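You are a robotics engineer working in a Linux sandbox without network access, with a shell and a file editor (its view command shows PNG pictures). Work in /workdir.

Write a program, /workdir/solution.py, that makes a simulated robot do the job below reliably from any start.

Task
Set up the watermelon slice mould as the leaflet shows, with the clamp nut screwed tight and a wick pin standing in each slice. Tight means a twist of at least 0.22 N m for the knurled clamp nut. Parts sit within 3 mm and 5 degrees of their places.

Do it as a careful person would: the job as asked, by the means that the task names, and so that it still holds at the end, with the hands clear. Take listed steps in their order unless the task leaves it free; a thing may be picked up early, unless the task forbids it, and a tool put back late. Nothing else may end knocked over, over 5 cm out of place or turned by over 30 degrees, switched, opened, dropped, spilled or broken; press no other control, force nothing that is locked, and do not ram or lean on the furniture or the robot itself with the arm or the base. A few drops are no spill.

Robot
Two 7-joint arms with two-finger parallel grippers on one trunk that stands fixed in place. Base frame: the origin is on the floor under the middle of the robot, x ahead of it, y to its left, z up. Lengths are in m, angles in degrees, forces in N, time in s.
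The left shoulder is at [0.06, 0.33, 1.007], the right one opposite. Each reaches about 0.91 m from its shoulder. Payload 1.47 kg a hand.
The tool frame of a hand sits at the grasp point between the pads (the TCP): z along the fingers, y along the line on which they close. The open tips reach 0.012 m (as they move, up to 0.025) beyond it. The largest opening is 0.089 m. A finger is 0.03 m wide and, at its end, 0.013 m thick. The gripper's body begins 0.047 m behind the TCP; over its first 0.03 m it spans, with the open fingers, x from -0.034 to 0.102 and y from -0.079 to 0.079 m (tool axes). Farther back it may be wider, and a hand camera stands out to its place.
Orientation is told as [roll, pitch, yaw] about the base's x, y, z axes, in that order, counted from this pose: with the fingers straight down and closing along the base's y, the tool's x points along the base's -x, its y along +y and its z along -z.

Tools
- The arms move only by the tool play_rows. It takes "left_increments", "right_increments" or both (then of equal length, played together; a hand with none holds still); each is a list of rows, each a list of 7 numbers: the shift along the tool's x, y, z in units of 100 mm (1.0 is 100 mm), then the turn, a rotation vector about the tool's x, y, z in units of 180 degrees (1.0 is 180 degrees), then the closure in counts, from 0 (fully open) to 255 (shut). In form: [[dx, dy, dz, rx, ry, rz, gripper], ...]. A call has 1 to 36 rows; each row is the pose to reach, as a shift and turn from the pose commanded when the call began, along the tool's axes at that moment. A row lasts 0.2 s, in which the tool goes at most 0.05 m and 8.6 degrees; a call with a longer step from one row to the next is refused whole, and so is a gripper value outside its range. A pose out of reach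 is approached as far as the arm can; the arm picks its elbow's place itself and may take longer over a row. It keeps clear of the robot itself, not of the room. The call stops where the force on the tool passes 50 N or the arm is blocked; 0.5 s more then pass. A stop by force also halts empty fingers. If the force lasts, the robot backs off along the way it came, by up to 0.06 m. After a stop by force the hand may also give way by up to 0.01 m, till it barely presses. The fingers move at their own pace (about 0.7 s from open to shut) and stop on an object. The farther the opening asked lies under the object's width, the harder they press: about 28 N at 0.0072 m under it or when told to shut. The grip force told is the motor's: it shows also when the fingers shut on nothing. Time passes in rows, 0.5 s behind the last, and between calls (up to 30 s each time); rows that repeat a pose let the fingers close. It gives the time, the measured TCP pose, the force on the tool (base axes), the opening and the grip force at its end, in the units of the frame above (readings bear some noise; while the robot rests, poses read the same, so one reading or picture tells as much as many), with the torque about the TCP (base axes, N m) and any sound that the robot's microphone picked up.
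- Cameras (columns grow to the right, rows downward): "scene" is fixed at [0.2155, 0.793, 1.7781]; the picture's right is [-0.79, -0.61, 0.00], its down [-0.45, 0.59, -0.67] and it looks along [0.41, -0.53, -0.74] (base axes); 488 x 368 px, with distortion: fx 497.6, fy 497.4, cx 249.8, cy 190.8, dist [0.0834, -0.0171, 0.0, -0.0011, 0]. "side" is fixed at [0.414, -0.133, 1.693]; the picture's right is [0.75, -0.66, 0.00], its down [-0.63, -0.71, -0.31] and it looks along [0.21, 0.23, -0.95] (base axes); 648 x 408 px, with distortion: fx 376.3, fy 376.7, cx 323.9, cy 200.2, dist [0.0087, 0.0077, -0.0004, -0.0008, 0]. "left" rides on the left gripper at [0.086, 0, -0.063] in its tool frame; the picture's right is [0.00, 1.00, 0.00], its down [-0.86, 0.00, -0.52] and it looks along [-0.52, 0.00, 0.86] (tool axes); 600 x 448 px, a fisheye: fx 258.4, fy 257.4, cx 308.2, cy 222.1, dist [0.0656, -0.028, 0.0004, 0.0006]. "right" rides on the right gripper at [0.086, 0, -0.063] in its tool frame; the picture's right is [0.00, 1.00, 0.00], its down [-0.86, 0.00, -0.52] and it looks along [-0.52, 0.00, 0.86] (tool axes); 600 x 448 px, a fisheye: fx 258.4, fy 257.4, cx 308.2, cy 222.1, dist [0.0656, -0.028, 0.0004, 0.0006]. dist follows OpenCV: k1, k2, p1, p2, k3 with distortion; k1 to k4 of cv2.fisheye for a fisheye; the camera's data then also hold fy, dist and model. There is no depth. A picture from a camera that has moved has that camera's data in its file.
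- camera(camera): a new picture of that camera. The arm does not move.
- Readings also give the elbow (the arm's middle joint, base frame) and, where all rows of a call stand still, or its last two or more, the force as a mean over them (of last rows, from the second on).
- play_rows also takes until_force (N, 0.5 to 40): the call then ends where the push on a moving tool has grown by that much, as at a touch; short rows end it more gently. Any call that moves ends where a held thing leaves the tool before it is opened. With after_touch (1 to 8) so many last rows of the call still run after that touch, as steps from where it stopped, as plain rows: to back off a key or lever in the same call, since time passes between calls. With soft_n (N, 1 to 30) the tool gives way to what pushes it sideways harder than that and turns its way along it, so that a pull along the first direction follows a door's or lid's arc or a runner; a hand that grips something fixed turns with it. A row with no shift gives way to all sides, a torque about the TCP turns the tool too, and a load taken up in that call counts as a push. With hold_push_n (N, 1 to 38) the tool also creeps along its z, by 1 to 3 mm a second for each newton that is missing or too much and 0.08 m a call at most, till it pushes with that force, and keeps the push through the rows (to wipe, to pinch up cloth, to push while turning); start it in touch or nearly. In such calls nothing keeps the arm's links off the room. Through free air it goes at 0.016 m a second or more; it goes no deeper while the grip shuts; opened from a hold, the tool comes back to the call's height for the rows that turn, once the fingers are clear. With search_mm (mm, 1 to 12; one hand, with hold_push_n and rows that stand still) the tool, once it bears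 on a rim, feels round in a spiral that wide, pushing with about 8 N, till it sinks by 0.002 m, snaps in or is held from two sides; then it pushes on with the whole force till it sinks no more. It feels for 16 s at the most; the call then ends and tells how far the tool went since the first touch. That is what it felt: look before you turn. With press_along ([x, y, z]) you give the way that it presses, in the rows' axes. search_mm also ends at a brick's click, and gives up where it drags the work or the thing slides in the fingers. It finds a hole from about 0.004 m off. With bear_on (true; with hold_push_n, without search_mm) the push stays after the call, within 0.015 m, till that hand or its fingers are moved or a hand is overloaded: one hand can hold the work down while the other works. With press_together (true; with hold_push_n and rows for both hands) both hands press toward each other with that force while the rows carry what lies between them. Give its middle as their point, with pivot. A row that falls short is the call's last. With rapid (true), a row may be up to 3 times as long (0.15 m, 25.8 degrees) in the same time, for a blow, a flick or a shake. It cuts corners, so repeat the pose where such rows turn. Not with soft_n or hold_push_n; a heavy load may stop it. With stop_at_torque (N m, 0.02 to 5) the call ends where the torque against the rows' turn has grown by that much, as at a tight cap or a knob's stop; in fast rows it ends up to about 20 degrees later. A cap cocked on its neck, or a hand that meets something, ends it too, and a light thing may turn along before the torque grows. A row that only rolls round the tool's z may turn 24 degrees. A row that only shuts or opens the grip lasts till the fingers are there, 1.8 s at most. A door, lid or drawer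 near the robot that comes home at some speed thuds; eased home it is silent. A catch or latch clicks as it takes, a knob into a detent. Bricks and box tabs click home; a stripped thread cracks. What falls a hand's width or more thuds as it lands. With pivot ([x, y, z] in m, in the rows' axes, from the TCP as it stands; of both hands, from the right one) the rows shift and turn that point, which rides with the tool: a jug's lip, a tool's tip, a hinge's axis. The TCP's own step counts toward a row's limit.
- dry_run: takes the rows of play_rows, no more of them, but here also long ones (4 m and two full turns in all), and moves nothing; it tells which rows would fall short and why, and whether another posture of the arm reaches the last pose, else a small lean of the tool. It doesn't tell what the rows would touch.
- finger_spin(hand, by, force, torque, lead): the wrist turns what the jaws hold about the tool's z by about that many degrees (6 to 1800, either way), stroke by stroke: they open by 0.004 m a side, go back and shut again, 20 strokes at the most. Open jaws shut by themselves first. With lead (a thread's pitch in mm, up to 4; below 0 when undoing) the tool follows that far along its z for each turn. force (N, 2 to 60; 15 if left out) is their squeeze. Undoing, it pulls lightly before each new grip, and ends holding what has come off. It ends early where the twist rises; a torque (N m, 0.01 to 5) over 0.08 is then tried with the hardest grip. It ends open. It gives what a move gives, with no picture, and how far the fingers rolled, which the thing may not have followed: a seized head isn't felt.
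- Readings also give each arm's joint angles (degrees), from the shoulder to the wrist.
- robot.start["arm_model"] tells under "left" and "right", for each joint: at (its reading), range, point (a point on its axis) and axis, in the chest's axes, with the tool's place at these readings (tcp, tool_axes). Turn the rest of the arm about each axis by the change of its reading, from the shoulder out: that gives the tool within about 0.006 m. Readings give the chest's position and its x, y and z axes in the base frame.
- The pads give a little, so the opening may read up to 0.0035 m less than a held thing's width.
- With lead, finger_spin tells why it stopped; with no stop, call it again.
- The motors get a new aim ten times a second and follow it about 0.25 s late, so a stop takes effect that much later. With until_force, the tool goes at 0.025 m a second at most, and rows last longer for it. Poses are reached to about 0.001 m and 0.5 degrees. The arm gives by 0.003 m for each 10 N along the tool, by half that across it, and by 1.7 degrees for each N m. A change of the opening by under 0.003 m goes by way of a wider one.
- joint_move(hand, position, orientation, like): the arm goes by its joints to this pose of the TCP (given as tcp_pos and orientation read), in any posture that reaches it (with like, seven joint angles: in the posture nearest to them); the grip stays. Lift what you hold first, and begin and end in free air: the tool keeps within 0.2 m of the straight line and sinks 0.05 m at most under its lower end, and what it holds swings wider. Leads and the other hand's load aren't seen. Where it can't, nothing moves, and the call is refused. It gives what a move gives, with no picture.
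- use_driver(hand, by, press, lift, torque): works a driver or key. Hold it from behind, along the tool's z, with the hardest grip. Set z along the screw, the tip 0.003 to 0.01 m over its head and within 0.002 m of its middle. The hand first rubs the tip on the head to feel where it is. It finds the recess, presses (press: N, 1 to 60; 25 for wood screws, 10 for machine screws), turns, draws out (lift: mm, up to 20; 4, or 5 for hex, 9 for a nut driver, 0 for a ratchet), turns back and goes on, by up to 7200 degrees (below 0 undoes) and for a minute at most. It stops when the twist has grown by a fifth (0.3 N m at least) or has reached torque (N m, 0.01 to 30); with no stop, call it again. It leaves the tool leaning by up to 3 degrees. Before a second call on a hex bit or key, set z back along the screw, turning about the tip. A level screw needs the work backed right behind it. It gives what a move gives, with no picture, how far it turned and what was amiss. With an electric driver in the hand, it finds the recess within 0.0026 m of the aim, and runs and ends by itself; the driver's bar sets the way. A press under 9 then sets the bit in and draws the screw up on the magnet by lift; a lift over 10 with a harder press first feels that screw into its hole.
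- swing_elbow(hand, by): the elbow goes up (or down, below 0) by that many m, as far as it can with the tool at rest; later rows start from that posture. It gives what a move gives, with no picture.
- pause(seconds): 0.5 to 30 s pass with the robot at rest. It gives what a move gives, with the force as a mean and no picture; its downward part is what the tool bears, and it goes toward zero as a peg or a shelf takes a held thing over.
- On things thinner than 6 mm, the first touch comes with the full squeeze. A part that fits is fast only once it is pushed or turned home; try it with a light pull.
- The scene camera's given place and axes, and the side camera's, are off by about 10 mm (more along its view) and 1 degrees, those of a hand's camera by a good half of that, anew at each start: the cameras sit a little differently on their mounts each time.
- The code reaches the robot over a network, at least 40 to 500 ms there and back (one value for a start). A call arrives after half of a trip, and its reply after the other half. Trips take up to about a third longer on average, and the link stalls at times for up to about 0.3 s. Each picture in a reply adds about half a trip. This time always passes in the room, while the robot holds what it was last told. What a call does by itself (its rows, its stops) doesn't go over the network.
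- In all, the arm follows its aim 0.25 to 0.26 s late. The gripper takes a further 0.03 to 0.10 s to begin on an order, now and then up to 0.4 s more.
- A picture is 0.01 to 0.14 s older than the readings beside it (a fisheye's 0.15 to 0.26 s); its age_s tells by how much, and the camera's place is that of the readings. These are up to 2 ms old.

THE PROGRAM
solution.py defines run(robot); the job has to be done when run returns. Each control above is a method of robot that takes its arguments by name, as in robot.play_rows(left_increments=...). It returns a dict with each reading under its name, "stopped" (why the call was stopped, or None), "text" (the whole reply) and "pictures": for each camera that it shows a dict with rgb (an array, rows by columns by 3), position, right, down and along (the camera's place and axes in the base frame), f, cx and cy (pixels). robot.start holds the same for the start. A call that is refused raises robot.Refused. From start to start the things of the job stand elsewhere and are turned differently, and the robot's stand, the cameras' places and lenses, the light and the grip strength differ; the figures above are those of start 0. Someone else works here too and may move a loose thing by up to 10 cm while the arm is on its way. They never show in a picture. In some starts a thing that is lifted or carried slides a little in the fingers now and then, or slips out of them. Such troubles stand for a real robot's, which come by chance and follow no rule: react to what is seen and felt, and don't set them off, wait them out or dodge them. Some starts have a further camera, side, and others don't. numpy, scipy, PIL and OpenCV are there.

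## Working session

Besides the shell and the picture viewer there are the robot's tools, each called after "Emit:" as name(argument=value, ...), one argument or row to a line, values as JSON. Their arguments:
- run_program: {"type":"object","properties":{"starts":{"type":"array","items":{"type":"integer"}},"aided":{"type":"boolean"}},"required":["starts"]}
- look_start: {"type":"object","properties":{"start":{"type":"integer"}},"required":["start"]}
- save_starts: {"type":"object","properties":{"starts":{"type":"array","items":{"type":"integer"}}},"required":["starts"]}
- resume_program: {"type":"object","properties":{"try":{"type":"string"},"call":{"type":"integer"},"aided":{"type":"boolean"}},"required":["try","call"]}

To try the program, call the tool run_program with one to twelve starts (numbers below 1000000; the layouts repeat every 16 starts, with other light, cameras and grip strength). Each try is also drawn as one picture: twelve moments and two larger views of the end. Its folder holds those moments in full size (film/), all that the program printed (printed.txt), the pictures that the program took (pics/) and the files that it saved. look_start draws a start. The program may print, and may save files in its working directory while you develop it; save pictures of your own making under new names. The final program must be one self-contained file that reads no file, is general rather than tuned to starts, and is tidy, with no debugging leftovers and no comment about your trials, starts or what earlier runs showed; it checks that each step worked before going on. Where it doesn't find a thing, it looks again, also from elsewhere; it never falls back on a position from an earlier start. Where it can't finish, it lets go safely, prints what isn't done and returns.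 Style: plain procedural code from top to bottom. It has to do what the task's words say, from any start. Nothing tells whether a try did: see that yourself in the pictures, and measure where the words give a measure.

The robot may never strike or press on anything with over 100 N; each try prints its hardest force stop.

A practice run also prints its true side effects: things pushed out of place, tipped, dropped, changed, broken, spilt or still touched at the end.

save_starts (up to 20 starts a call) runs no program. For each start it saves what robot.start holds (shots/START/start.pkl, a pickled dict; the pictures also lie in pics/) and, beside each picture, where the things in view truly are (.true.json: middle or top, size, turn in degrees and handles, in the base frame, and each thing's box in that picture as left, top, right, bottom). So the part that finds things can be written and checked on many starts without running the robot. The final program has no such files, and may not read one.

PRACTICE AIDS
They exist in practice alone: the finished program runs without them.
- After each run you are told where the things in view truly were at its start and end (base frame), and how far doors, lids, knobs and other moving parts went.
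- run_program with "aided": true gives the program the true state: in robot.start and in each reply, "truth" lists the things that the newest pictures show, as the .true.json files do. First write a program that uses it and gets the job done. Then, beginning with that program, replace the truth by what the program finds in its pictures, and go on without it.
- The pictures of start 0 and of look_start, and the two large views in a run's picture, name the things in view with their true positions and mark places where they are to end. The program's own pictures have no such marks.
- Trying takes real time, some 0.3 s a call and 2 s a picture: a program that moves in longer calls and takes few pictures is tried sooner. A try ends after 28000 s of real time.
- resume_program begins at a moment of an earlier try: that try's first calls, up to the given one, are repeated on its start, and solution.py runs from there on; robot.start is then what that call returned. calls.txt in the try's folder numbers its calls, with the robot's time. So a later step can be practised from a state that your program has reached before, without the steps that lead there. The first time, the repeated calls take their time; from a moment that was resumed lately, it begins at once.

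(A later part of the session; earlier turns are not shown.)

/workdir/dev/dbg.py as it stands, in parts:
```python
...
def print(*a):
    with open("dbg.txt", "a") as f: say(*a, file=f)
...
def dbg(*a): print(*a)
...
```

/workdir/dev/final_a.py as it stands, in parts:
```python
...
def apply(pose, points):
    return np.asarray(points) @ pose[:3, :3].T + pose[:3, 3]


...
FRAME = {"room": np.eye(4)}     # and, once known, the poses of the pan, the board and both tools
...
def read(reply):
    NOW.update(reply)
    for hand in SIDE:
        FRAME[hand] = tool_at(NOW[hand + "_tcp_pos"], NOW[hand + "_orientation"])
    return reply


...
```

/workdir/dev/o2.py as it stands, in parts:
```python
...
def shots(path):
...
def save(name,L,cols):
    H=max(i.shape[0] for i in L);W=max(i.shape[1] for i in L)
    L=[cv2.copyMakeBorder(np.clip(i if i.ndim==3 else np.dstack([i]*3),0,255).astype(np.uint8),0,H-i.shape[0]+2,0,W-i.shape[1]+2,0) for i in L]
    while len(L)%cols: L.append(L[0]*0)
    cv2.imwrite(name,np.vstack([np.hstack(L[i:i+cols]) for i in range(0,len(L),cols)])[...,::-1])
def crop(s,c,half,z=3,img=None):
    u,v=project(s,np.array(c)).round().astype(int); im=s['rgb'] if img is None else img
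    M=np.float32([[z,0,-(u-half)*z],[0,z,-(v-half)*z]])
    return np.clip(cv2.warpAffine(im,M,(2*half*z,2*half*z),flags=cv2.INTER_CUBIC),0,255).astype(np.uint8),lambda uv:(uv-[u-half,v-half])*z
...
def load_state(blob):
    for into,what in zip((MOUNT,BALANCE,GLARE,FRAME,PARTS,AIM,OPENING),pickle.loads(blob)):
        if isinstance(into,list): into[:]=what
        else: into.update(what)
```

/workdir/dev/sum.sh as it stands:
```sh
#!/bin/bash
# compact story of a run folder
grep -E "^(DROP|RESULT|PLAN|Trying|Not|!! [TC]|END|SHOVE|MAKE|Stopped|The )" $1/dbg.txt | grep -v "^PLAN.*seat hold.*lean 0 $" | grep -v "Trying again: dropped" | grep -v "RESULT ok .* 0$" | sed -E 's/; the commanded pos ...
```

Emit:
run_program(
  starts=[620,625,628,629,630,631,632,633],
  aided=true,
)

```text
start 620: the program ran to its end; ended at 1829 s after 765 calls; force stops 0; side effects: none; picture: runs/037_start620/film.png
truly, at the start (base frame, m): grooved mould core middle [0.778, -0.062, 0.755], turned -126.0 degrees; mould divider middle [0.655, 0.385, 0.763], turned 0.0 degrees; mould divider middle [0.655, 0.349, 0.763], turned 0.0 degrees; mould divider middle [0.655, 0.313, 0.763], turned 0.0 degrees; mould divider middle [0.655, 0.277, 0.763], turned 0.0 degrees; mould divider middle [0.655, 0.241, 0.763], turned 0.0 degrees; mould divider middle [0.655, 0.205, 0.763], turned 0.0 degrees; wick pin middle [0.584, -0.081, 0.769], turned 0.0 degrees; wick pin middle [0.586, -0.136, 0.769], turned 0.0 degrees; wick pin middle [0.585, -0.189, 0.769], turned 0.0 degrees; wick pin middle [0.645, -0.079, 0.769], turned 0.0 degrees; wick pin middle [0.645, -0.134, 0.769], turned 0.0 degrees; wick pin middle [0.644, -0.19, 0.769], turned 0.0 degrees; knurled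 clamp nut middle [0.535, -0.186, 0.758], turned 25.0 degrees
truly, at the end (base frame, m): grooved mould core middle [0.637, 0.079, 0.77], turned -150.0 degrees; mould divider middle [0.6, 0.101, 0.778], turned -32.0 degrees; mould divider middle [0.599, 0.058, 0.778], turned 28.0 degrees; mould divider middle [0.637, 0.122, 0.778], turned -92.0 degrees; mould divider middle [0.674, 0.1, 0.778], turned 28.0 degrees; mould divider middle [0.674, 0.057, 0.778], turned -32.0 degrees; mould divider middle [0.635, 0.036, 0.778], turned -92.0 degrees; wick pin middle [0.615, 0.121, 0.774], turned 13.0 degrees; wick pin middle [0.588, 0.08, 0.774], turned 13.0 degrees; wick pin middle [0.611, 0.037, 0.774], turned 14.0 degrees; wick pin middle [0.663, 0.122, 0.774], turned 133.0 degrees; wick pin middle [0.683, 0.077, 0.774], turned 13.0 degrees; wick pin middle [0.659, 0.038, 0.774], turned 74.0 degrees; knurled clamp nut middle [0.637, 0.079, 0.805], turned 96.0 degrees

start 625: the program ran to its end; ended at 1713 s after 702 calls; force stops 1, the hardest at 50 N; side effects: none; picture: runs/037_start625/film.png
truly, at the start (base frame, m): grooved mould core middle [0.64, 0.418, 0.746], turned -90.0 degrees; mould divider middle [0.655, 0.335, 0.763], turned 0.0 degrees; mould divider middle [0.655, 0.299, 0.763], turned 0.0 degrees; mould divider middle [0.655, 0.263, 0.763], turned 0.0 degrees; mould divider middle [0.655, 0.227, 0.763], turned 0.0 degrees; mould divider middle [0.655, 0.191, 0.763], turned 0.0 degrees; mould divider middle [0.655, 0.155, 0.763], turned 0.0 degrees; wick pin middle [0.584, -0.131, 0.769], turned 0.0 degrees; wick pin middle [0.586, -0.186, 0.769], turned 0.0 degrees; wick pin middle [0.585, -0.239, 0.769],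 turned 0.0 degrees; wick pin middle [0.645, -0.129, 0.769], turned 0.0 degrees; wick pin middle [0.645, -0.184, 0.769], turned 0.0 degrees; wick pin middle [0.644, -0.24, 0.769], turned 0.0 degrees; knurled clamp nut middle [0.539, -0.13, 0.758], turned -13.0 degrees; slice mould pan middle [0.635, 0.03, 0.768], turned -90.0 degrees; mould board middle [0.685, 0.03, 0.743], turned -90.0 degrees
truly, at the end (base frame, m): grooved mould core middle [0.637, 0.029, 0.77], turned 150.0 degrees; mould divider middle [0.6, 0.05, 0.778], turned -30.0 degrees; mould divider middle [0.6, 0.008, 0.778], turned 30.0 degrees; mould divider middle [0.636, 0.072, 0.778], turned -90.0 degrees; mould divider middle [0.673, 0.05, 0.778], turned 30.0 degrees; mould divider middle [0.674, 0.008, 0.778], turned -31.0 degrees; mould divider middle [0.636, -0.014, 0.778], turned -91.0 degrees; wick pin middle [0.614, 0.07, 0.774], turned 15.0 degrees; wick pin middle [0.587, 0.029, 0.774], turned 14.0 degrees; wick pin middle [0.611, -0.013, 0.774], turned 15.0 degrees; wick pin middle [0.661, 0.072, 0.774], turned 16.0 degrees; wick pin middle [0.683, 0.029, 0.774], turned 15.0 degrees; wick pin middle [0.66, -0.012, 0.774], turned 75.0 degrees; knurled clamp nut middle [0.637, 0.029, 0.805], turned 19.0 degrees

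start 628: the program ran to its end; ended at 5857 s after 2253 calls; force stops 0; side effects: none; picture: runs/037_start628/film.png
truly, at the start (base frame, m): grooved mould core middle [0.722, 0.264, 0.755], turned -125.0 degrees; mould divider middle [0.655, 0.385, 0.763], turned 0.0 degrees; mould divider middle [0.655, 0.349, 0.763], turned 0.0 degrees; mould divider middle [0.655, 0.313, 0.763], turned 0.0 degrees; mould divider middle [0.655, 0.277, 0.763], turned 0.0 degrees; mould divider middle [0.655, 0.241, 0.763], turned 0.0 degrees; mould divider middle [0.655, 0.205, 0.763], turned 0.0 degrees; wick pin middle [0.584, -0.081, 0.769], turned 0.0 degrees; wick pin middle [0.586, -0.136, 0.769], turned 0.0 degrees; wick pin middle [0.585, -0.189, 0.769], turned 0.0 degrees; wick pin middle [0.645, -0.079, 0.769], turned 0.0 degrees; wick pin middle [0.645, -0.134, 0.769], turned 0.0 degrees; wick pin middle [0.644, -0.19, 0.769], turned 0.0 degrees; knurled clamp nut middle [0.836, 0.206, 0.758], turned -82.0 degrees; slice mould pan middle [0.635, 0.08, 0.768], turned -90.0 degrees; mould board middle [0.685, 0.08, 0.743], turned -90.0 degrees
truly, at the end (base frame, m): grooved mould core middle [0.758, 0.279, 0.755], turned -117.0 degrees; mould divider middle [0.657, 0.384, 0.763], turned 0.0 degrees; mould divider middle [0.656, 0.349, 0.763], turned 0.0 degrees; mould divider middle [0.656, 0.312, 0.763], turned 0.0 degrees; mould divider middle [0.656, 0.277, 0.763], turned 0.0 degrees; mould divider middle [0.657, 0.241, 0.763], turned 0.0 degrees; mould divider middle [0.657, 0.205, 0.763], turned 0.0 degrees; wick pin middle [0.586, -0.08, 0.769], turned 0.0 degrees; wick pin middle [0.585, -0.135, 0.769], turned 0.0 degrees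; wick pin middle [0.588, -0.189, 0.769], turned 0.0 degrees; wick pin middle [0.648, -0.08, 0.769], turned 0.0 degrees; wick pin middle [0.648, -0.135, 0.769], turned 0.0 degrees; wick pin middle [0.696, 0.082, 0.76], turned -2.0 degrees; knurled clamp nut middle [0.575, 0.3, 0.758], turned -60.0 degrees

start 629: the program ran to its end; ended at 846 s after 389 calls; force stops 0; side effects: none; picture: runs/037_start629/film.png
truly, at the start (base frame, m): grooved mould core middle [0.798, 0.27, 0.755], turned 30.0 degrees; mould divider middle [0.655, 0.335, 0.763], turned 0.0 degrees; mould divider middle [0.655, 0.299, 0.763], turned 0.0 degrees; mould divider middle [0.655, 0.263, 0.763], turned 0.0 degrees; mould divider middle [0.655, 0.227, 0.763], turned 0.0 degrees; mould divider middle [0.655, 0.191, 0.763], turned 0.0 degrees; mould divider middle [0.655, 0.155, 0.763], turned 0.0 degrees; wick pin middle [0.584, -0.131, 0.769], turned 0.0 degrees; wick pin middle [0.586, -0.186, 0.769], turned 0.0 degrees; wick pin middle [0.585, -0.239, 0.769], turned 0.0 degrees; wick pin middle [0.645, -0.129, 0.769], turned 0.0 degrees; wick pin middle [0.645, -0.184, 0.769], turned 0.0 degrees; wick pin middle [0.644, -0.24, 0.769], turned 0.0 degrees; knurled clamp nut middle [0.561, 0.151, 0.758], turned 170.0 degrees; slice mould pan middle [0.635, 0.03, 0.768], turned -90.0 degrees; mould board middle [0.685, 0.03, 0.743], turned -90.0 degrees
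truly, at the end (base frame, m): grooved mould core middle [0.636, 0.029, 0.77], turned 30.0 degrees; mould divider middle [0.599, 0.05, 0.778], turned -30.0 degrees; mould divider middle [0.599, 0.009, 0.778], turned 29.0 degrees; mould divider middle [0.637, 0.072, 0.778], turned -90.0 degrees; mould divider middle [0.673, 0.05, 0.778], turned 30.0 degrees; mould divider middle [0.673, 0.008, 0.778], turned -30.0 degrees; mould divider middle [0.636, -0.013, 0.778], turned -91.0 degrees; wick pin middle [0.613, 0.072, 0.774], turned 15.0 degrees; wick pin middle [0.589, 0.029, 0.774], turned 75.0 degrees; wick pin middle [0.611, -0.013, 0.774], turned 14.0 degrees; wick pin middle [0.659, 0.071, 0.774], turned 15.0 degrees; wick pin middle [0.683, 0.029, 0.774], turned 14.0 degrees; wick pin middle [0.66, -0.013, 0.774], turned 75.0 degrees; knurled clamp nut middle [0.636, 0.03, 0.805], turned 176.0 degrees

start 630: the program ran to its end; ended at 1276 s after 594 calls; force stops 0; side effects: none; picture: runs/037_start630/film.png
truly, at the start (base frame, m): grooved mould core middle [0.799, 0.214, 0.755], turned 121.0 degrees; mould divider middle [0.655, 0.335, 0.763], turned 0.0 degrees; mould divider middle [0.655, 0.299, 0.763], turned 0.0 degrees; mould divider middle [0.655, 0.263, 0.763], turned 0.0 degrees; mould divider middle [0.655, 0.227, 0.763], turned 0.0 degrees; mould divider middle [0.655, 0.191, 0.763], turned 0.0 degrees; mould divider middle [0.655, 0.155, 0.763], turned 0.0 degrees; wick pin middle [0.584, -0.131, 0.769], turned 0.0 degrees; wick pin middle [0.586, -0.186, 0.769], turned 0.0 degrees; wick pin middle [0.585, -0.239, 0.769], turned 0.0 degrees; wick pin middle [0.645, -0.129, 0.769], turned 0.0 degrees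; wick pin middle [0.645, -0.184, 0.769], turned 0.0 degrees; wick pin middle [0.644, -0.24, 0.769], turned 0.0 degrees; knurled clamp nut middle [0.733, 0.254, 0.758], turned -106.0 degrees; slice mould pan middle [0.635, 0.03, 0.768], turned -90.0 degrees; mould board middle [0.685, 0.03, 0.743], turned -90.0 degrees
truly, at the end (base frame, m): grooved mould core middle [0.635, 0.03, 0.77], turned 90.0 degrees; mould divider middle [0.598, 0.052, 0.778], turned -29.0 degrees; mould divider middle [0.599, 0.01, 0.778], turned 30.0 degrees; mould divider middle [0.636, 0.073, 0.778], turned -90.0 degrees; mould divider middle [0.672, 0.051, 0.778], turned 30.0 degrees; mould divider middle [0.672, 0.009, 0.778], turned -30.0 degrees; mould divider middle [0.635, -0.012, 0.778], turned -91.0 degrees; wick pin middle [0.613, 0.071, 0.774], turned 14.0 degrees; wick pin middle [0.586, 0.03, 0.774], turned 14.0 degrees; wick pin middle [0.61, -0.012, 0.774], turned 14.0 degrees; wick pin middle [0.658, 0.071, 0.774], turned 15.0 degrees; wick pin middle [0.681, 0.03, 0.774], turned 14.0 degrees; wick pin middle [0.659, -0.012, 0.774], turned 75.0 degrees; knurled clamp nut middle [0.635, 0.03, 0.805], turned -130.0 degrees

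start 631: the program ran to its end; ended at 2027 s after 815 calls; force stops 0; side effects: none; picture: runs/037_start631/film.png
truly, at the start (base frame, m): grooved mould core middle [0.582, 0.354, 0.755], turned -149.0 degrees; mould divider middle [0.655, 0.385, 0.763], turned 0.0 degrees; mould divider middle [0.655, 0.349, 0.763], turned 0.0 degrees; mould divider middle [0.655, 0.313, 0.763], turned 0.0 degrees; mould divider middle [0.655, 0.277, 0.763], turned 0.0 degrees; mould divider middle [0.655, 0.241, 0.763], turned 0.0 degrees; mould divider middle [0.655, 0.205, 0.763], turned 0.0 degrees; wick pin middle [0.584, -0.081, 0.769], turned 0.0 degrees; wick pin middle [0.586, -0.136, 0.769], turned 0.0 degrees; wick pin middle [0.585, -0.189, 0.769], turned 0.0 degrees; wick pin middle [0.645, -0.079, 0.769], turned 0.0 degrees; wick pin middle [0.645, -0.134, 0.769], turned 0.0 degrees; wick pin middle [0.644, -0.19, 0.769], turned 0.0 degrees; knurled clamp nut middle [0.731, -0.192, 0.758], turned -143.0 degrees; slice mould pan middle [0.635, 0.08, 0.768], turned -90.0 degrees; mould board middle [0.685, 0.08, 0.743], turned -90.0 degrees
truly, at the end (base frame, m): grooved mould core middle [0.636, 0.08, 0.77], turned 148.0 degrees; mould divider middle [0.601, 0.103, 0.778], turned -32.0 degrees; mould divider middle [0.599, 0.06, 0.778], turned 28.0 degrees; mould divider middle [0.637, 0.123, 0.778], turned -92.0 degrees; mould divider middle [0.674, 0.1, 0.778], turned 28.0 degrees; mould divider middle [0.672, 0.057, 0.778], turned -32.0 degrees; mould divider middle [0.635, 0.037, 0.778], turned -92.0 degrees; wick pin middle [0.614, 0.121, 0.774], turned 12.0 degrees; wick pin middle [0.588, 0.081, 0.774], turned 133.0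 degrees; wick pin middle [0.611, 0.038, 0.774], turned 11.0 degrees; wick pin middle [0.662, 0.122, 0.774], turned 56.0 degrees; wick pin middle [0.683, 0.078, 0.774], turned 14.0 degrees; wick pin middle [0.659, 0.039, 0.774], turned 73.0 degrees; knurled clamp nut middle [0.637, 0.08, 0.805], turned -80.0 degrees

start 632: the program ran to its end; ended at 2208 s after 910 calls; force stops 0; side effects: none; picture: runs/037_start632/film.png
truly, at the start (base frame, m): grooved mould core middle [0.721, 0.256, 0.755], turned -24.0 degrees; mould divider middle [0.655, 0.385, 0.763], turned 0.0 degrees; mould divider middle [0.655, 0.349, 0.763], turned 0.0 degrees; mould divider middle [0.655, 0.313, 0.763], turned 0.0 degrees; mould divider middle [0.655, 0.277, 0.763], turned 0.0 degrees; mould divider middle [0.655, 0.241, 0.763], turned 0.0 degrees; mould divider middle [0.655, 0.205, 0.763], turned 0.0 degrees; wick pin middle [0.584, -0.081, 0.769], turned 0.0 degrees; wick pin middle [0.586, -0.136, 0.769], turned 0.0 degrees; wick pin middle [0.585, -0.189, 0.769], turned 0.0 degrees; wick pin middle [0.645, -0.079, 0.769], turned 0.0 degrees; wick pin middle [0.645, -0.134, 0.769], turned 0.0 degrees; wick pin middle [0.644, -0.19, 0.769], turned 0.0 degrees; knurled clamp nut middle [0.777, -0.167, 0.758], turned -147.0 degrees; slice mould pan middle [0.635, 0.08, 0.768], turned -90.0 degrees
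truly, at the end (base frame, m): grooved mould core middle [0.635, 0.079, 0.77], turned -35.0 degrees; mould divider middle [0.6, 0.104, 0.778], turned -36.0 degrees; mould divider middle [0.595, 0.061, 0.778], turned 24.0 degrees; mould divider middle [0.639, 0.122, 0.778], turned -96.0 degrees; mould divider middle [0.673, 0.097, 0.778], turned 25.0 degrees; mould divider middle [0.669, 0.055, 0.778], turned -36.0 degrees; mould divider middle [0.631, 0.037, 0.778], turned -96.0 degrees; wick pin middle [0.616, 0.122, 0.774], turned 8.0 degrees; wick pin middle [0.585, 0.083, 0.774], turned 9.0 degrees; wick pin middle [0.605, 0.039, 0.774], turned 9.0 degrees; wick pin middle [0.661, 0.117, 0.774], turned -51.0 degrees; wick pin middle [0.681, 0.074, 0.774], turned 7.0 degrees; wick pin middle [0.654, 0.037, 0.774], turned 69.0 degrees; knurled clamp nut middle [0.634, 0.079, 0.805], turned -97.0 degrees

start 633: the program ran to its end; ended at 1634 s after 651 calls; force stops 0; side effects: none; picture: runs/037_start633/film.png
truly, at the start (base frame, m): grooved mould core middle [0.556, 0.34, 0.755], turned 129.0 degrees; mould divider middle [0.655, 0.385, 0.763], turned 0.0 degrees; mould divider middle [0.655, 0.349, 0.763], turned 0.0 degrees; mould divider middle [0.655, 0.313, 0.763], turned 0.0 degrees; mould divider middle [0.655, 0.277, 0.763], turned 0.0 degrees; mould divider middle [0.655, 0.241, 0.763], turned 0.0 degrees; mould divider middle [0.655, 0.205, 0.763], turned 0.0 degrees; wick pin middle [0.584, -0.081, 0.769], turned 0.0 degrees; wick pin middle [0.586, -0.136, 0.769], turned 0.0 degrees; wick pin middle [0.585, -0.189, 0.769], turned 0.0 degrees; wick pin middle [0.645, -0.079, 0.769], turned 0.0 degrees; wick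 pin middle [0.645, -0.134, 0.769], turned 0.0 degrees; wick pin middle [0.644, -0.19, 0.769], turned 0.0 degrees; knurled clamp nut middle [0.7, -0.223, 0.758], turned 179.0 degrees; slice mould pan middle [0.635, 0.08, 0.768], turned -90.0 degrees; mould board middle [0.685, 0.08, 0.743], turned -90.0 degrees
truly, at the end (base frame, m): grooved mould core middle [0.634, 0.08, 0.77], turned 90.0 degrees; mould divider middle [0.598, 0.101, 0.778], turned -30.0 degrees; mould divider middle [0.597, 0.059, 0.778], turned 29.0 degrees; mould divider middle [0.634, 0.122, 0.778], turned -90.0 degrees; mould divider middle [0.671, 0.101, 0.778], turned 30.0 degrees; mould divider middle [0.671, 0.059, 0.778], turned -30.0 degrees; mould divider middle [0.634, 0.037, 0.778], turned -91.0 degrees; wick pin middle [0.61, 0.122, 0.774], turned 14.0 degrees; wick pin middle [0.586, 0.081, 0.774], turned 14.0 degrees; wick pin middle [0.61, 0.04, 0.774], turned 13.0 degrees; wick pin middle [0.657, 0.121, 0.774], turned -133.0 degrees; wick pin middle [0.682, 0.079, 0.774], turned 11.0 degrees; wick pin middle [0.659, 0.039, 0.774], turned 74.0 degrees; knurled clamp nut middle [0.634, 0.08, 0.805], turned -151.0 degrees
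```

```bash
cd /workdir; for s in 620 625 629 630 631 632 633; do echo "== $s"; dev/sum.sh runs/037_start$s 130 | grep -v " rack hold" | head -24; done
```

```text
== 620
DROP plan 8
The nut is tightened with 0.34 N m.
DROP pin [50. -18. 0.]
!! TROUBLE c240 t501 [([40, -12, 25], 42.0, 72)]
PLAN pin 8 c254 t534 left mat hold [0. 0. 12.] [23. -32. -154.] [0. 35. 45.] [-7. 24.] [0.666 0.055 0.819] lean 152 [0.593, 0.224,
Trying again: the pin is not between the fingers
!! TROUBLE c263 t577 [([40, -12, 25], 42.0, 72)]
PLAN pin 8 c278 t612 left mat hold [0. 0. 6.] [-31. 42. 34.] [-0. -30. -180.] [10. 24.] [0.667 0.054 0.82 ] lean 154 [0.6 , 0.3 , 
Trying again: the pin is not between the fingers
!! TROUBLE c287 t656 [([40, -12, 25], 42.0, 72)]
PLAN pin 8 c318 t728 left mat hold [0. 0. 12.] [22. -33. -154.] [0. 35. 45.] [-7. 24.] [0.667 0.054 0.819] lean 153 [0.593, 0.224,
Trying again: the pin is not between the fingers
!! TROUBLE c327 t771 [([40, -12, 25], 42.0, 72)]
PLAN pin 8 c342 t806 left mat hold [0. 0. 6.] [-31. 42. 35.] [-0. -30. -180.] [10. 24.] [0.668 0.054 0.82 ] lean 154 [0.6 , 0.3 , 
MAKE ROOM
PLAN nut 7 c401 t1007 left mat hold [0. 0. 30.] [0. 10. 163.] [0. 10. 180.] [0. 17.] [0.637 0.08 0.793] lean 0 [0.57 , 0.3 , 0.739
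PLAN pin 8 c467 t1153 left mat hold [0. 0. 23.] [0. 2. 132.] [0. -5. 45.] [-7. 24.] [0.653 0.086 0.753] lean 83 [0.598, -0.006, 0.
PLAN pin 8 c498 t1244 right over hold [0. 0. 23.] [-0. -1. -135.] - [0. 24.] [0.598 -0.009 0.745] lean 89 
The nut is tightened with 0.35 N m.
The mould is set up.
END t1829
== 625
DROP plan 6
DROP divider [-46. 11. 0.]
!! TROUBLE c154 t318 [([-34, 12, 32], -151.0, 45)]
PLAN divider 6 c184 t400 NONE [[0.876, -0.347, 0.334, 0.594], [0.482, 0.648, -0.59, 0.055], [-0.012, 0.678, 0.735, 0.753]]
MAKE ROOM
PLAN divider 5 c184 t400 left mat hold [0. 0. 40.] [0. 30. -150.] - [-0. 18.] [0.599 0.009 0.754] lean 0 
PLAN divider 5 c210 t495 left mat hold [0. 0. 24.] [-0. 30. 150.] [-0. 30. -135.] [-15. 23.] [0.767 -0.048 0.74 ] lean 90 [0.766, 
PLAN divider 5 c237 t577 left mat hold [0. 0. 16.] [-0. -0. 135.] [-0. -0. 180.] [0. 21.] [0.767 0.219 0.74 ] lean 90 [0.594, 0.25
PLAN divider 5 c264 t650 left mat hold [0. 0. 16.] [-0. -0. 180.] [-0. -0. 135.] [0. 21.] [0.596 0.25 0.74 ] lean 90 [0.581, 0.139
PLAN divider 5 c291 t719 right over hold [0. 0. 16.] [-0. -0. 135.] - [15. 21.] [0.582 0.139 0.74 ] lean 90 
PLAN divider 6 c342 t840 right mat hold [7. 0. 43.] [-42. -1. -151.] - [10. 21.] [0.594 0.056 0.753] lean 42 
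PLAN divider 6 c372 t936 left mat hold [0. 0. 24.] [0. -0. 178.] [0. -0. 135.] [0. 23.] [0.571 0.266 0.74 ] lean 90 [0.581, 0.161,
PLAN divider 6 c399 t1011 left over hold [0. 0. 16.] [-0. -10. -136.] - [15. 21.] [0.583 0.162 0.74 ] lean 90 
Trying again: the divider was not handed over
!! TROUBLE c414 t1052 [([-31, 175, 144], 122.0, 63)]
Not set down: the left hand fell short
Trying again: stopped (left hand): the force on the tool passed its limit at 50 N (the readings are from after the stop) (hand on 
PLAN divider 6 c472 t1170 left over hold [0. 0. 16.] [-0. -0. -178.] - [15. 21.] [0.614 0.179 0.74 ] lean 90 
The nut is tightened with 0.36 N m.
The mould is set up.
END t1712
== 629
DROP plan 11
The nut is tightened with 0.35 N m.
DROP pin [5. 54. 0.]
!! TROUBLE c270 t576 [([118, 112, 6], 97.0, 90)]
PLAN pin 11 c285 t612 left over hold [0. 0. 23.] [-0. 14. -173.] - [-7. 24.] [0.784 0.146 0.745] lean 89 
The mould is set up.
END t846
== 630
DROP plan 6
DROP divider [-20. 38. 0.]
!! TROUBLE c132 t251 [([-30, 20, 32], 21.0, 120)]
PLAN divider 6 c176 t379 NONE [[-0.85, -0.519, -0.089, 0.607], [-0.34, 0.412, 0.845, 0.03], [-0.402, 0.749, -0.527, 0.783]]
MAKE ROOM
PLAN divider 6 c218 t484 NONE [[-0.832, -0.0, -0.554, 0.616], [-0.554, -0.0, 0.832, 0.038], [-0.0, 1.0, 0.0, 0.755]]
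MAKE ROOM
PLAN divider 6 c268 t596 left over hold [0. 0. 16.] [-0. -0. 124.] - [-15. 21.] [0.616 0.038 0.755] lean 90 
Trying again: the divider was not handed over
!! TROUBLE c283 t635 [([-25, 171, 136], 120.0, 76)]
Not set down: joint_move was refused: it found no way there; nothing moved
PLAN divider 6 c302 t680 left over hold [0. 0. 16.] [-0. -0. -174.] - [0. 21.] [0.61 0.257 0.74 ] lean 90 
The nut is tightened with 0.34 N m.
The mould is set up.
END t1276
== 631
DROP plan 11
The nut is tightened with 0.42 N m.
DROP pin [6. -43. 0.]
!! TROUBLE c277 t616 [([27, -40, 29], 97.0, 62)]
PLAN pin 11 c293 t656 right mat hold [0. 0. 23.] [-14. 0. -170.] [0. 25. -45.] [-7. 24.] [0.635 0.027 0.801] lean 114 [0.598, -0.0
Trying again: the pin is not between the fingers
!! TROUBLE c303 t700 [([27, -40, 29], 98.0, 62)]
PLAN pin 11 c319 t740 left mat hold [0. 0. 23.] [0. 1. -166.] [0. 20. 45.] [-7. 24.] [0.633 0.028 0.797] lean 109 [0.598, -0.006, 
PLAN pin 11 c324 t778 left mat hold [0. 0. 23.] [-14. 10. -177.] [0. 30. 45.] [-7. 24.] [0.631 0.031 0.797] lean 109 [0.594, 0.224
Trying again: the pin is not between the fingers
!! TROUBLE c334 t821 [([27, -40, 29], 98.0, 62)]
PLAN pin 11 c348 t857 right mat hold [0. 0. 23.] [-14. 1. -170.] [0. 25. -45.] [-7. 24.] [0.635 0.027 0.801] lean 114 [0.598, -0.0
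MAKE ROOM
PLAN nut 7 c449 t1164 left mat hold [0. 0. 30.] [0. 10. 163.] [0. 10. 180.] [0. 17.] [0.636 0.08 0.793] lean 0 [0.57 , 0.3 , 0.739
PLAN pin 11 c528 t1340 left mat hold [0. 0. 23.] [0. 1. -180.] [0. 0. 45.] [-7. 24.] [0.627 0.042 0.759] lean 89 [0.598, -0.006, 0
PLAN pin 11 c557 t1424 right over hold [0. 0. 23.] [-0. 0. -134.] - [0. 24.] [0.6 -0.007 0.746] lean 90 
The nut is tightened with 0.34 N m.
The mould is set up.
END t2027
== 632
DROP plan 8
The nut is tightened with 0.35 N m.
DROP pin [51. 22. 0.]
!! TROUBLE c235 t526 [([40, 8, 26], -6.0, 70)]
PLAN pin 8 c251 t565 left over hold [0. 0. 6.] [-0. 46. 73.] - [-10. 22.] [0.68 0.067 0.813] lean 136 
Trying again: the pin is not between the fingers
!! TROUBLE c260 t594 [([40, 8, 26], -6.0, 70)]
PLAN pin 8 c275 t629 left over hold [0. 0. 12.] [-0. 42. 73.] - [-7. 24.] [0.68 0.068 0.814] lean 137 
Trying again: the pin is not between the fingers
!! TROUBLE c285 t660 [([40, 8, 26], -6.0, 70)]
PLAN pin 8 c299 t694 left over hold [0. 0. 12.] [-0. 43. 74.] - [-7. 24.] [0.68 0.068 0.813] lean 138 
Trying again: the pin is not between the fingers
!! TROUBLE c309 t724 [([40, 8, 26], -6.0, 70)]
PLAN pin 8 c325 t761 left over hold [0. 0. 6.] [-0. 62. 73.] - [-10. 22.] [0.68 0.068 0.813] lean 137 
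MAKE ROOM
PLAN nut 7 c385 t948 left mat hold [0. 0. 30.] [0. 10. 150.] [0. 10. 180.] [0. 17.] [0.635 0.08 0.793] lean 0 [0.57 , 0.3 , 0.739]
PLAN pin 8 c447 t1095 NONE [[0.084, -0.795, 0.6, 0.65], [0.111, 0.606, 0.788, 0.072], [-0.99, 0.0, 0.139, 0.753]]
MAKE ROOM
PLAN pin 8 c487 t1214 NONE [[0.08, -0.79, 0.607, 0.65], [0.104, 0.613, 0.784, 0.072], [-0.991, 0.0, 0.131, 0.753]]
MAKE ROOM
PLAN pin 8 c526 t1329 left mat hold [0. 0. 23.] [0. -2. -127.] [0. -10. 45.] [-7. 24.] [0.65 0.072 0.753] lean 82 [0.598, -0.006, 
PLAN pin 8 c558 t1420 right over hold [0. 0. 23.] [-0. 0. -133.] - [0. 24.] [0.598 -0.006 0.745] lean 90 
The nut is tightened with 0.36 N m.
The mould is set up.
== 633
DROP plan 8
The nut is tightened with 0.35 N m.
DROP pin [-45. -11. 0.]
!! TROUBLE c230 t530 [([-86, -28, 30], -87.0, 180)]
PLAN pin 8 c246 t570 left mat hold [0. 0. 12.] [1. 65. -148.] [-0. -25. 180.] [7. 24.] [0.55 0.052 0.8 ] lean 180 [0.6 , 0.3 , 0.7
PLAN pin 8 c274 t664 left over hold [0. 0. 23.] [-0. -2. -179.] - [0. 24.] [0.6 0.3 0.744] lean 88 
Trying again: not all pins stand upright
The mould is set up.
END t1634
```

```bash
cd /workdir; dev/sum.sh runs/037_start628 170 | grep -v " rack hold" | head -44
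```

```text
DROP plan 12
The nut is tightened with 0.35 N m.
DROP pin [8. 24. 0.]
!! TROUBLE c278 t574 [([59, 6, 34], -23.0, 118)]
PLAN pin 12 c294 t610 NONE [[-0.025, 0.992, 0.127, 0.687], [0.189, 0.129, -0.974, 0.119], [-0.982, 0.0, -0.19, 0.772]]
MAKE ROOM
PLAN nut 7 c406 t937 left mat hold [0. 0. 30.] [0. 10. 150.] [0. 10. 180.] [0. 17.] [0.637 0.08 0.793] lean 0 [0.57 , 0.3 , 0.739]), 0)
PLAN pin 12 c469 t1071 NONE [[-0.001, 0.999, -0.042, 0.697], [-0.019, -0.042, -0.999, 0.113], [-1.0, -0.0, 0.019, 0.76]]
MAKE ROOM
PLAN pin 12 c509 t1182 NONE [[-0.001, 0.999, -0.049, 0.697], [-0.011, -0.049, -0.999, 0.113], [-1.0, -0.0, 0.011, 0.759]]
MAKE ROOM
PLAN pin 12 c554 t1298 left over hold [0. 0. 12.] [-0. 61. 98.] - [-7. 24.] [0.699 0.033 0.809] lean 151 
MAKE ROOM
PLAN core 0 c554 t1298 left mat hold [0. 0. 23.] [0. 10. 150.] [0. 10. 180.] [0. 15.] [0.637 0.08 0.754] lean 0 [0.755, 0.28 , 0.739]), 0)
PLAN pin 12 c628 t1503 NONE [[-0.001, 0.999, -0.034, 0.696], [-0.019, -0.034, -0.999, 0.113], [-1.0, -0.0, 0.019, 0.76]]
MAKE ROOM
SHOVE left [0. 0. 157.] [-0.0175 0.0303 0. ]
PLAN pin 12 c647 t1576 left over hold [0. 0. 6.] [-0. 58. 105.] - [-10. 22.] [0.702 0.032 0.808] lean 148 
Trying again: the pin is not between the fingers
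!! TROUBLE c656 t1602 [([60, 2, 21], -2.0, 90)]
PLAN pin 12 c709 t1737 left over hold [0. 0. 6.] [-0. 58. 104.] - [-10. 22.] [0.702 0.031 0.808] lean 148 
Trying again: the pin is not between the fingers
!! TROUBLE c719 t1764 [([60, 2, 21], -2.0, 90)]
PLAN pin 12 c735 t1800 NONE [[-0.001, 0.999, -0.033, 0.697], [-0.043, -0.034, -0.999, 0.113], [-0.999, 0.0, 0.043, 0.758]]
MAKE ROOM
SHOVE left [0. 0. 157.] [-0.0338 -0.0091 0. ]
PLAN pin 12 c754 t1873 left over hold [0. 0. 12.] [-0. 61. 100.] - [-7. 24.] [0.699 0.033 0.809] lean 151 
MAKE ROOM
Trying again: the pin is not between the fingers
!! TROUBLE c765 t1900 [([60, 2, 21], -2.0, 90)]
PLAN pin 12 c817 t2035 left over hold [0. 0. 12.] [-0. 61. 99.] - [-7. 24.] [0.699 0.033 0.81 ] lean 151 
Trying again: the pin is not between the fingers
!! TROUBLE c828 t2061 [([60, 2, 21], -2.0, 90)]
PLAN pin 12 c843 t2095 left over hold [0. 0. 6.] [-0. 58. 106.] - [-10. 22.] [0.703 0.031 0.807] lean 148 
Trying again: the pin is not between the fingers
!! TROUBLE c853 t2120 [([60, 2, 21], -2.0, 90)]
PLAN pin 12 c898 t2234 NONE [[-0.001, 0.999, -0.042, 0.697], [-0.019, -0.042, -0.999, 0.113], [-1.0, -0.0, 0.019, 0.759]]
MAKE ROOM
SHOVE left [0. 0. 157.] [-0.0175 0.0303 0. ]
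PLAN pin 12 c917 t2307 left over hold [0. 0. 6.] [-0. 57. 102.] - [-10. 22.] [0.701 0.03 0.808] lean 147 
Trying again: the pin is not between the fingers
!! TROUBLE c927 t2333 [([60, 2, 21], -2.0, 90)]
PLAN pin 12 c979 t2466 NONE [[-0.001, 0.999, -0.041, 0.697], [-0.035, -0.042, -0.999, 0.113], [-0.999, 0.0, 0.035, 0.759]]
MAKE ROOM
```

```bash
cd /workdir; cat dev/v2.py; grep -n -B12 -A3 "PLAN pin 8 c254" runs/037_start620/dbg.txt | cut -c1-200; grep -n -B12 "PLAN pin 12 c647" runs/037_start628/dbg.txt | cut -c1-200
```

```text
exec(open('dev/o2.py').read())
run=sys.argv[1]; a,b=map(int,sys.argv[2].split('-')); half=int(sys.argv[3]) if len(sys.argv)>3 else 90
V=[s for s in shots('runs/%s/log.pkl'%run) if a<=s['n']<=b]; out=[]
for s in V[-6:]:
    load_state(s['state']); out.append(crop(s,apply(FRAME['pan'],0.03*UP),half,2)[0])
save('v/a.png',out,3)
216-Trying again: dropped
217-  [pic 40 scene]
218-!! TROUBLE c240 t501 [([40, -12, 25], 42.0, 72)]
219-  [pic 41 left]
220-  [pic 42 left]
221-  [pic 43 left]
222-  [pic 44 left]
223-  [pic 45 left]
224-  [pic 46 left]
225-  pin 0.2341855669778491 0.5147114154563924
226-search pin [0.6914 0.0542 0.7744] 0.5854639174446228
227-   found pin true-est [ -5.   14.1 -28.9] dyaw -0.0 tilt 72 est 152.1
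228:PLAN pin 8 c254 t534 left mat hold [ 0.  0. 12.] [  23.  -32. -154.] [ 0. 35. 45.] [-7. 24.] [0.666 0.055 0.819] lean 152 (array([0.593, 0.224, 0.745]), 90)
229-  [pic 47 left]
230-  match [40.] [0.6]
231-   update pin true-est [ -6.2  11.8 -28.9] dyaw 2.9 tilt 72 est 152.1
534-PLAN pin 12 c628 t1503 NONE [[-0.001, 0.999, -0.034, 0.696], [-0.019, -0.034, -0.999, 0.113], [-1.0, -0.0, 0.019, 0.76]]
535-MAKE ROOM
536-SHOVE left [  0.   0. 157.] [-0.0175  0.0303  0.    ]
537-  [pic 134 left]
538-  [pic 135 left]
539-  [pic 136 left]
540-  [pic 137 left]
541-  [pic 138 left]
542-  [pic 139 left]
543-  pin 0.250047356741769 0.4882974829360722
544-search pin [0.6944 0.0596 0.7619] 0.6251183918544224
545-   found pin true-est [ -3.2  35.2 -22.8] dyaw -2.2 tilt 90 est 148.3
546:PLAN pin 12 c647 t1576 left over hold [0. 0. 6.] [ -0.  58. 105.] - [-10.  22.] [0.702 0.032 0.808] lean 148 
```

```bash
cd /workdir; grep -n -A26 "PLAN divider 6 c399" runs/037_start625/dbg.txt | cut -c1-330;  grep -n -A22 "PLAN divider 6 c268" runs/037_start630/dbg.txt | cut -c1-330
```

```text
358:PLAN divider 6 c399 t1011 left over hold [ 0.  0. 16.] [  -0.  -10. -136.] - [15. 21.] [0.583 0.162 0.74 ] lean 90 
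359-   then right seat hold [ 0.  0. 36.] [ 49. -31. -49.] [  0.  10. 150.] [ 0. 15.] [0.621 0.204 0.875] lean 63 
360-  [pic 104 left]
361-  match [207.] [0.9614]
362-   update divider true-est [ 0.5 -0.5 -0.2] dyaw 0.4 tilt 90 est 90.0
363-  [pic 105 left]
364-  match [232.] [0.9569]
365-   update divider true-est [ 0.7 -0.1 -0.2] dyaw 0.3 tilt 90 est 90.0
366-   at c406 t1032 err [ 1.1  0.5 -0.2] F [0.2, -0.8, 0.2] Mz 0.02 w 0.0691
367-   pressed c407 t1033 err [1.3 0.4 1.1] F [-1.1, -0.2, 2.6] Mz -0.02 w 0.0691
368-   shut c408 t1034 err [2.1 0.6 3.2] F [-1.6, 1.7, 6.3] Mz 0.06 w 0.0603
369-   lifted divider true-est [-0.1 -0.3 -0.4] dyaw 0.3 tilt 90 est 89.8
370-   offered divider true-est [-0.1  0.1 -0.5] dyaw -0.1 tilt 63 est 62.8
371-   at c412 t1050 err [-0.2  3.6  2.9] F [-0.9, 0.0, -0.7] Mz 0.03 w 0.0183
372-Trying again: the divider was not handed over
373-  [pic 106 scene]
374-!! TROUBLE c414 t1052 [([-31, 175, 144], 122.0, 63)]
375-  ## call 416 left hand out of reach, approached as far as the arm can: row 13 (row 13: the arm would meet the other arm; short by 0.025 m and 0.0 degrees)
376-Not set down: the left hand fell short
377-  ## call 420 stopped (left hand): the force on the tool passed its limit at 50 N (the readings are from after the stop) (hand on the other arm); the commanded pose is now the measured one
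378-Trying again: stopped (left hand): the force on the tool passed its limit at 50 N (the readings are from after the stop) (hand on the other arm); the commanded pose is now the measured one
379-PLAN divider 4 c423 t1065 left seat hold [ 0.  0. 36.] [   0.   10. -180.] [ 0. 10. 90.] [ 0. 15.] [0.655 0.263 0.739] lean 0 
380-  [pic 107 left]
381-  match [126.] [0.6667]
382-   update divider true-est [ 0.3 -0.6 -0.2] dyaw -1.1 tilt 0 est 0.9
383-   at c432 t1083 err [0.  0.1 0.6] F [1.0, 0.1, -0.3] Mz 0.01 w 0.0179
384-   shut c433 t1085 err [0.  0.1 0.6] F [0.2, -1.4, -0.2] Mz 0.0 w 0.0024
264:PLAN divider 6 c268 t596 left over hold [ 0.  0. 16.] [ -0.  -0. 124.] - [-15.  21.] [0.616 0.038 0.755] lean 90 
265-   then right seat hold [ 0.  0. 36.] [ 45. -30. -50.] [  0.  10. 150.] [ 0. 15.] [0.621 0.202 0.873] lean 59 
266-  [pic 71 left]
267-  match [137.] [0.9489]
268-   update divider true-est [-0.4 -0.7  0.2] dyaw 0.7 tilt 90 est 90.0
269-  [pic 72 left]
270-  match [148.] [0.9527]
271-   update divider true-est [ 0.1 -0.7  0.2] dyaw 1.0 tilt 90 est 90.0
272-   at c275 t616 err [ 0.7 -0.8 -0.4] F [0.3, 0.8, 0.5] Mz 0.01 w 0.0692
273-   pressed c276 t617 err [ 0.6 -1.2  1.4] F [-1.0, 0.8, 3.3] Mz 0.03 w 0.0692
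274-   shut c277 t618 err [ 0.9 -2.3  3.4] F [-1.1, 0.4, 6.6] Mz 0.02 w 0.0593
275-   lifted divider true-est [ 0.8 -1.  -2.9] dyaw -0.1 tilt 100 est 89.9
276-   offered divider true-est [ 0.2 -3.8 -4.6] dyaw -0.2 tilt 71 est 58.8
277-   at c281 t634 err [-1.1 -1.  -1. ] F [0.2, -0.6, -0.6] Mz 0.0 w 0.0177
278-Trying again: the divider was not handed over
279-  [pic 73 scene]
280-!! TROUBLE c283 t635 [([-25, 171, 136], 120.0, 76)]
281-   off aim c285 t640 err [ 1.3  3.8 -0.5] F [-0.1, -0.2, 0.6] Mz 0.01 w 0.06
282-Not set down: joint_move was refused: it found no way there; nothing moved
283-  [pic 74 left]
284-   off aim c291 t658 err [ 1.6  3.2 -1.7] F [-0.1, -0.3, -0.1] Mz -0.01 w 0.0667
285-  [pic 75 left]
286-  [pic 76 left]
```

```bash
cd /workdir; cat dev/o2.py; cat > dev/v5.py <<'EOF'
exec(open('dev/o2.py').read())
out=[]
for run,ns in (('037_start620',(44,45,46)),('037_start628',(137,138,139)),('037_start632',None),('037_start631',None)):
    S=shots('runs/%s/log.pkl'%run)
    if ns is None:
        import re
        t=open('runs/%s/dbg.txt'%run).read(); i=t.index('search pin'); ns=[int(x) for x in re.findall(r'\[pic (\d+) ',t[:i])[-3:]]
    print(run,ns)
    for s in S:
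        if s['n'] in ns:
            load_state(s['state']); out.append(crop(s,apply(FRAME['pan'],[0.035,0,0.03]),65,3)[0])
save('v/a.png',out,3)
EOF
python3 dev/v5.py
```

```text
import glob,pickle,time,sys
for f in sorted(glob.glob('src/[0-9]_*.py')): exec(open(f).read())
np.set_printoptions(precision=4,suppress=True,linewidth=200)
def shots(path):
    L=pickle.load(open(path,'rb')); last={}; out=[]
    for n,(tag,r) in enumerate(L):
        last.update(r)
        if tag.startswith('snap'):
            for c,p in r['pictures'].items():
                if c in SIDE:
                    s=dict(p,hand=c,tool=tool_at(last[c+'_tcp_pos'],last[c+'_orientation']),rgb=p['rgb'].astype(np.float32),tag=tag,truth=last.get('truth'),n=n,w=last[c+'_grip_width'],
                           tools={h:tool_at(last[h+'_tcp_pos'],last[h+'_orientation']) for h in SIDE},time=last['time'],state=r.get('state'))
                    out.append(s)
    return out
def ready(V):
    for s in V: s['clear']=clear_view(s,s['w'])
    return V
def save(name,L,cols):
    H=max(i.shape[0] for i in L);W=max(i.shape[1] for i in L)
    L=[cv2.copyMakeBorder(np.clip(i if i.ndim==3 else np.dstack([i]*3),0,255).astype(np.uint8),0,H-i.shape[0]+2,0,W-i.shape[1]+2,0) for i in L]
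    while len(L)%cols: L.append(L[0]*0)
    cv2.imwrite(name,np.vstack([np.hstack(L[i:i+cols]) for i in range(0,len(L),cols)])[...,::-1])
def crop(s,c,half,z=3,img=None):
    u,v=project(s,np.array(c)).round().astype(int); im=s['rgb'] if img is None else img
    M=np.float32([[z,0,-(u-half)*z],[0,z,-(v-half)*z]])
    return np.clip(cv2.warpAffine(im,M,(2*half*z,2*half*z),flags=cv2.INTER_CUBIC),0,255).astype(np.uint8),lambda uv:(uv-[u-half,v-half])*z
def dots(im,uv,col,r=1):
    for u,v in np.reshape(uv,(-1,2)): cv2.circle(im,(int(round(u*16)),int(round(v*16))),int(r*16),col,-1,cv2.LINE_AA,4)
def truths(s,name): return [t for t in s['truth'] if name in t['name']]
def reset():
    for h in SIDE: MOUNT[h]=np.zeros(6); BALANCE[h]=np.ones(3)
    GLARE['rim']=0.
def tpose(t): return pose_at([*t['centre'][:2],t['foot_top_z'][0]],[0,0,t['yaw']])
def setup(k):
    C=pickle.load(open('v/cal.pkl','rb'))[k]; MOUNT.update(C[0]); BALANCE.update(C[1]); GLARE.update(C[2])
    FRAME.update(pan=C[3],board=C[3],room=np.eye(4)); PARTS[:]=[dict(kind=kd,on='board',pose=p) for kd in STORES for p in STORES[kd]]
def overlay(s,part,pose,half=50,z=4):
    im,f=crop(s,middle_of(part['kind'],pose),half,z); P,N,e=outline_edges(s,part['kind'],pose,height_map(part),look_alikes(s,part),3)
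    uv=project(s,P); ok=np.isfinite(e); dots(im,f(uv[ok]),(255,255,0),1); dots(im,f(uv[~ok]),(0,0,255),1); dots(im,f(uv[ok]+N[ok]*e[ok,None]),(255,0,255),1); return im
def load_state(blob):
    for into,what in zip((MOUNT,BALANCE,GLARE,FRAME,PARTS,AIM,OPENING),pickle.loads(blob)):
        if isinstance(into,list): into[:]=what
        else: into.update(what)
037_start620 (44, 45, 46)
037_start628 (137, 138, 139)
037_start632 [49, 50, 51]
037_start631 [54, 55, 56]
```

View /workdir/v/a.png

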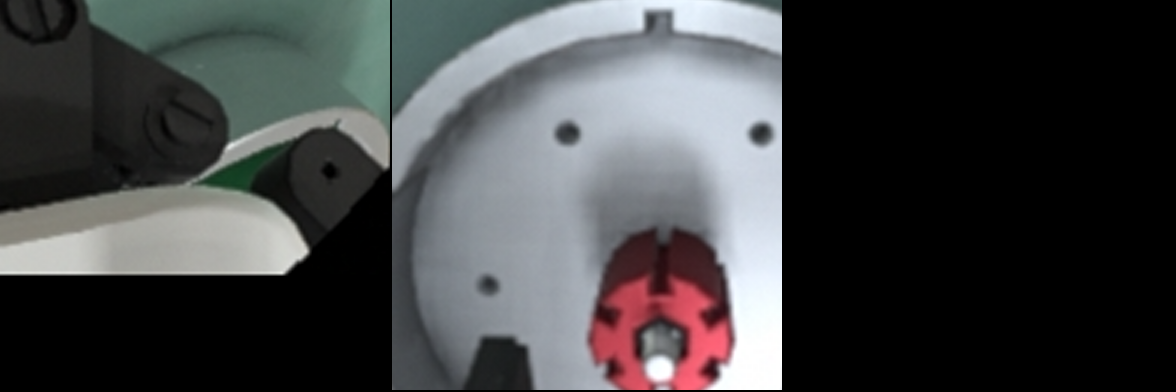

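```bash
cd /workdir; cat > dev/v5.py <<'EOF'
exec(open('dev/o2.py').read())
import re
out=[]; cases=[]
for run,which in (('037_start620',0),('037_start628',4),('037_start632',0),('037_start631',0)):
    L=pickle.load(open('runs/%s/log.pkl'%run,'rb')); calls=[n for n,(t,r) in enumerate(L) if t.startswith('snap')]
    S=shots('runs/%s/log.pkl'%run)
    t=open('runs/%s/dbg.txt'%run).read(); i=[m.start() for m in re.finditer('found pin',t)][which]; ns=[calls[int(x)] for x in re.findall(r'\[pic (\d+) ',t[:i])[-3:]]
    print(run,ns,t[i:i+90])
    for s in S:
        if s['n'] in ns:
            load_state(s['state']); out.append(crop(s,apply(FRAME['pan'],[0.035,0,0.03]),65,3)[0])
save('v/a.png',out,3)
EOF
python3 dev/v5.py
```

```text
037_start620 [250, 252, 254] found pin true-est [ -5.   14.1 -28.9] dyaw -0.0 tilt 72 est 152.1
PLAN pin 8 c254 t534 le
037_start628 [624, 626, 628] found pin true-est [-0.5 -1.5 -0.3] dyaw -0.1 tilt 90 est 88.9
PLAN pin 12 c628 t1503 NONE
037_start632 [246, 249, 251] found pin true-est [-10.6   0.8 -26.6] dyaw -3.7 tilt 70 est 136.5
PLAN pin 8 c251 t565 le
037_start631 [289, 291, 293] found pin true-est [  0.7   5.2 -20.9] dyaw 5.4 tilt 62 est 114.1
PLAN pin 11 c293 t656 ri
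```

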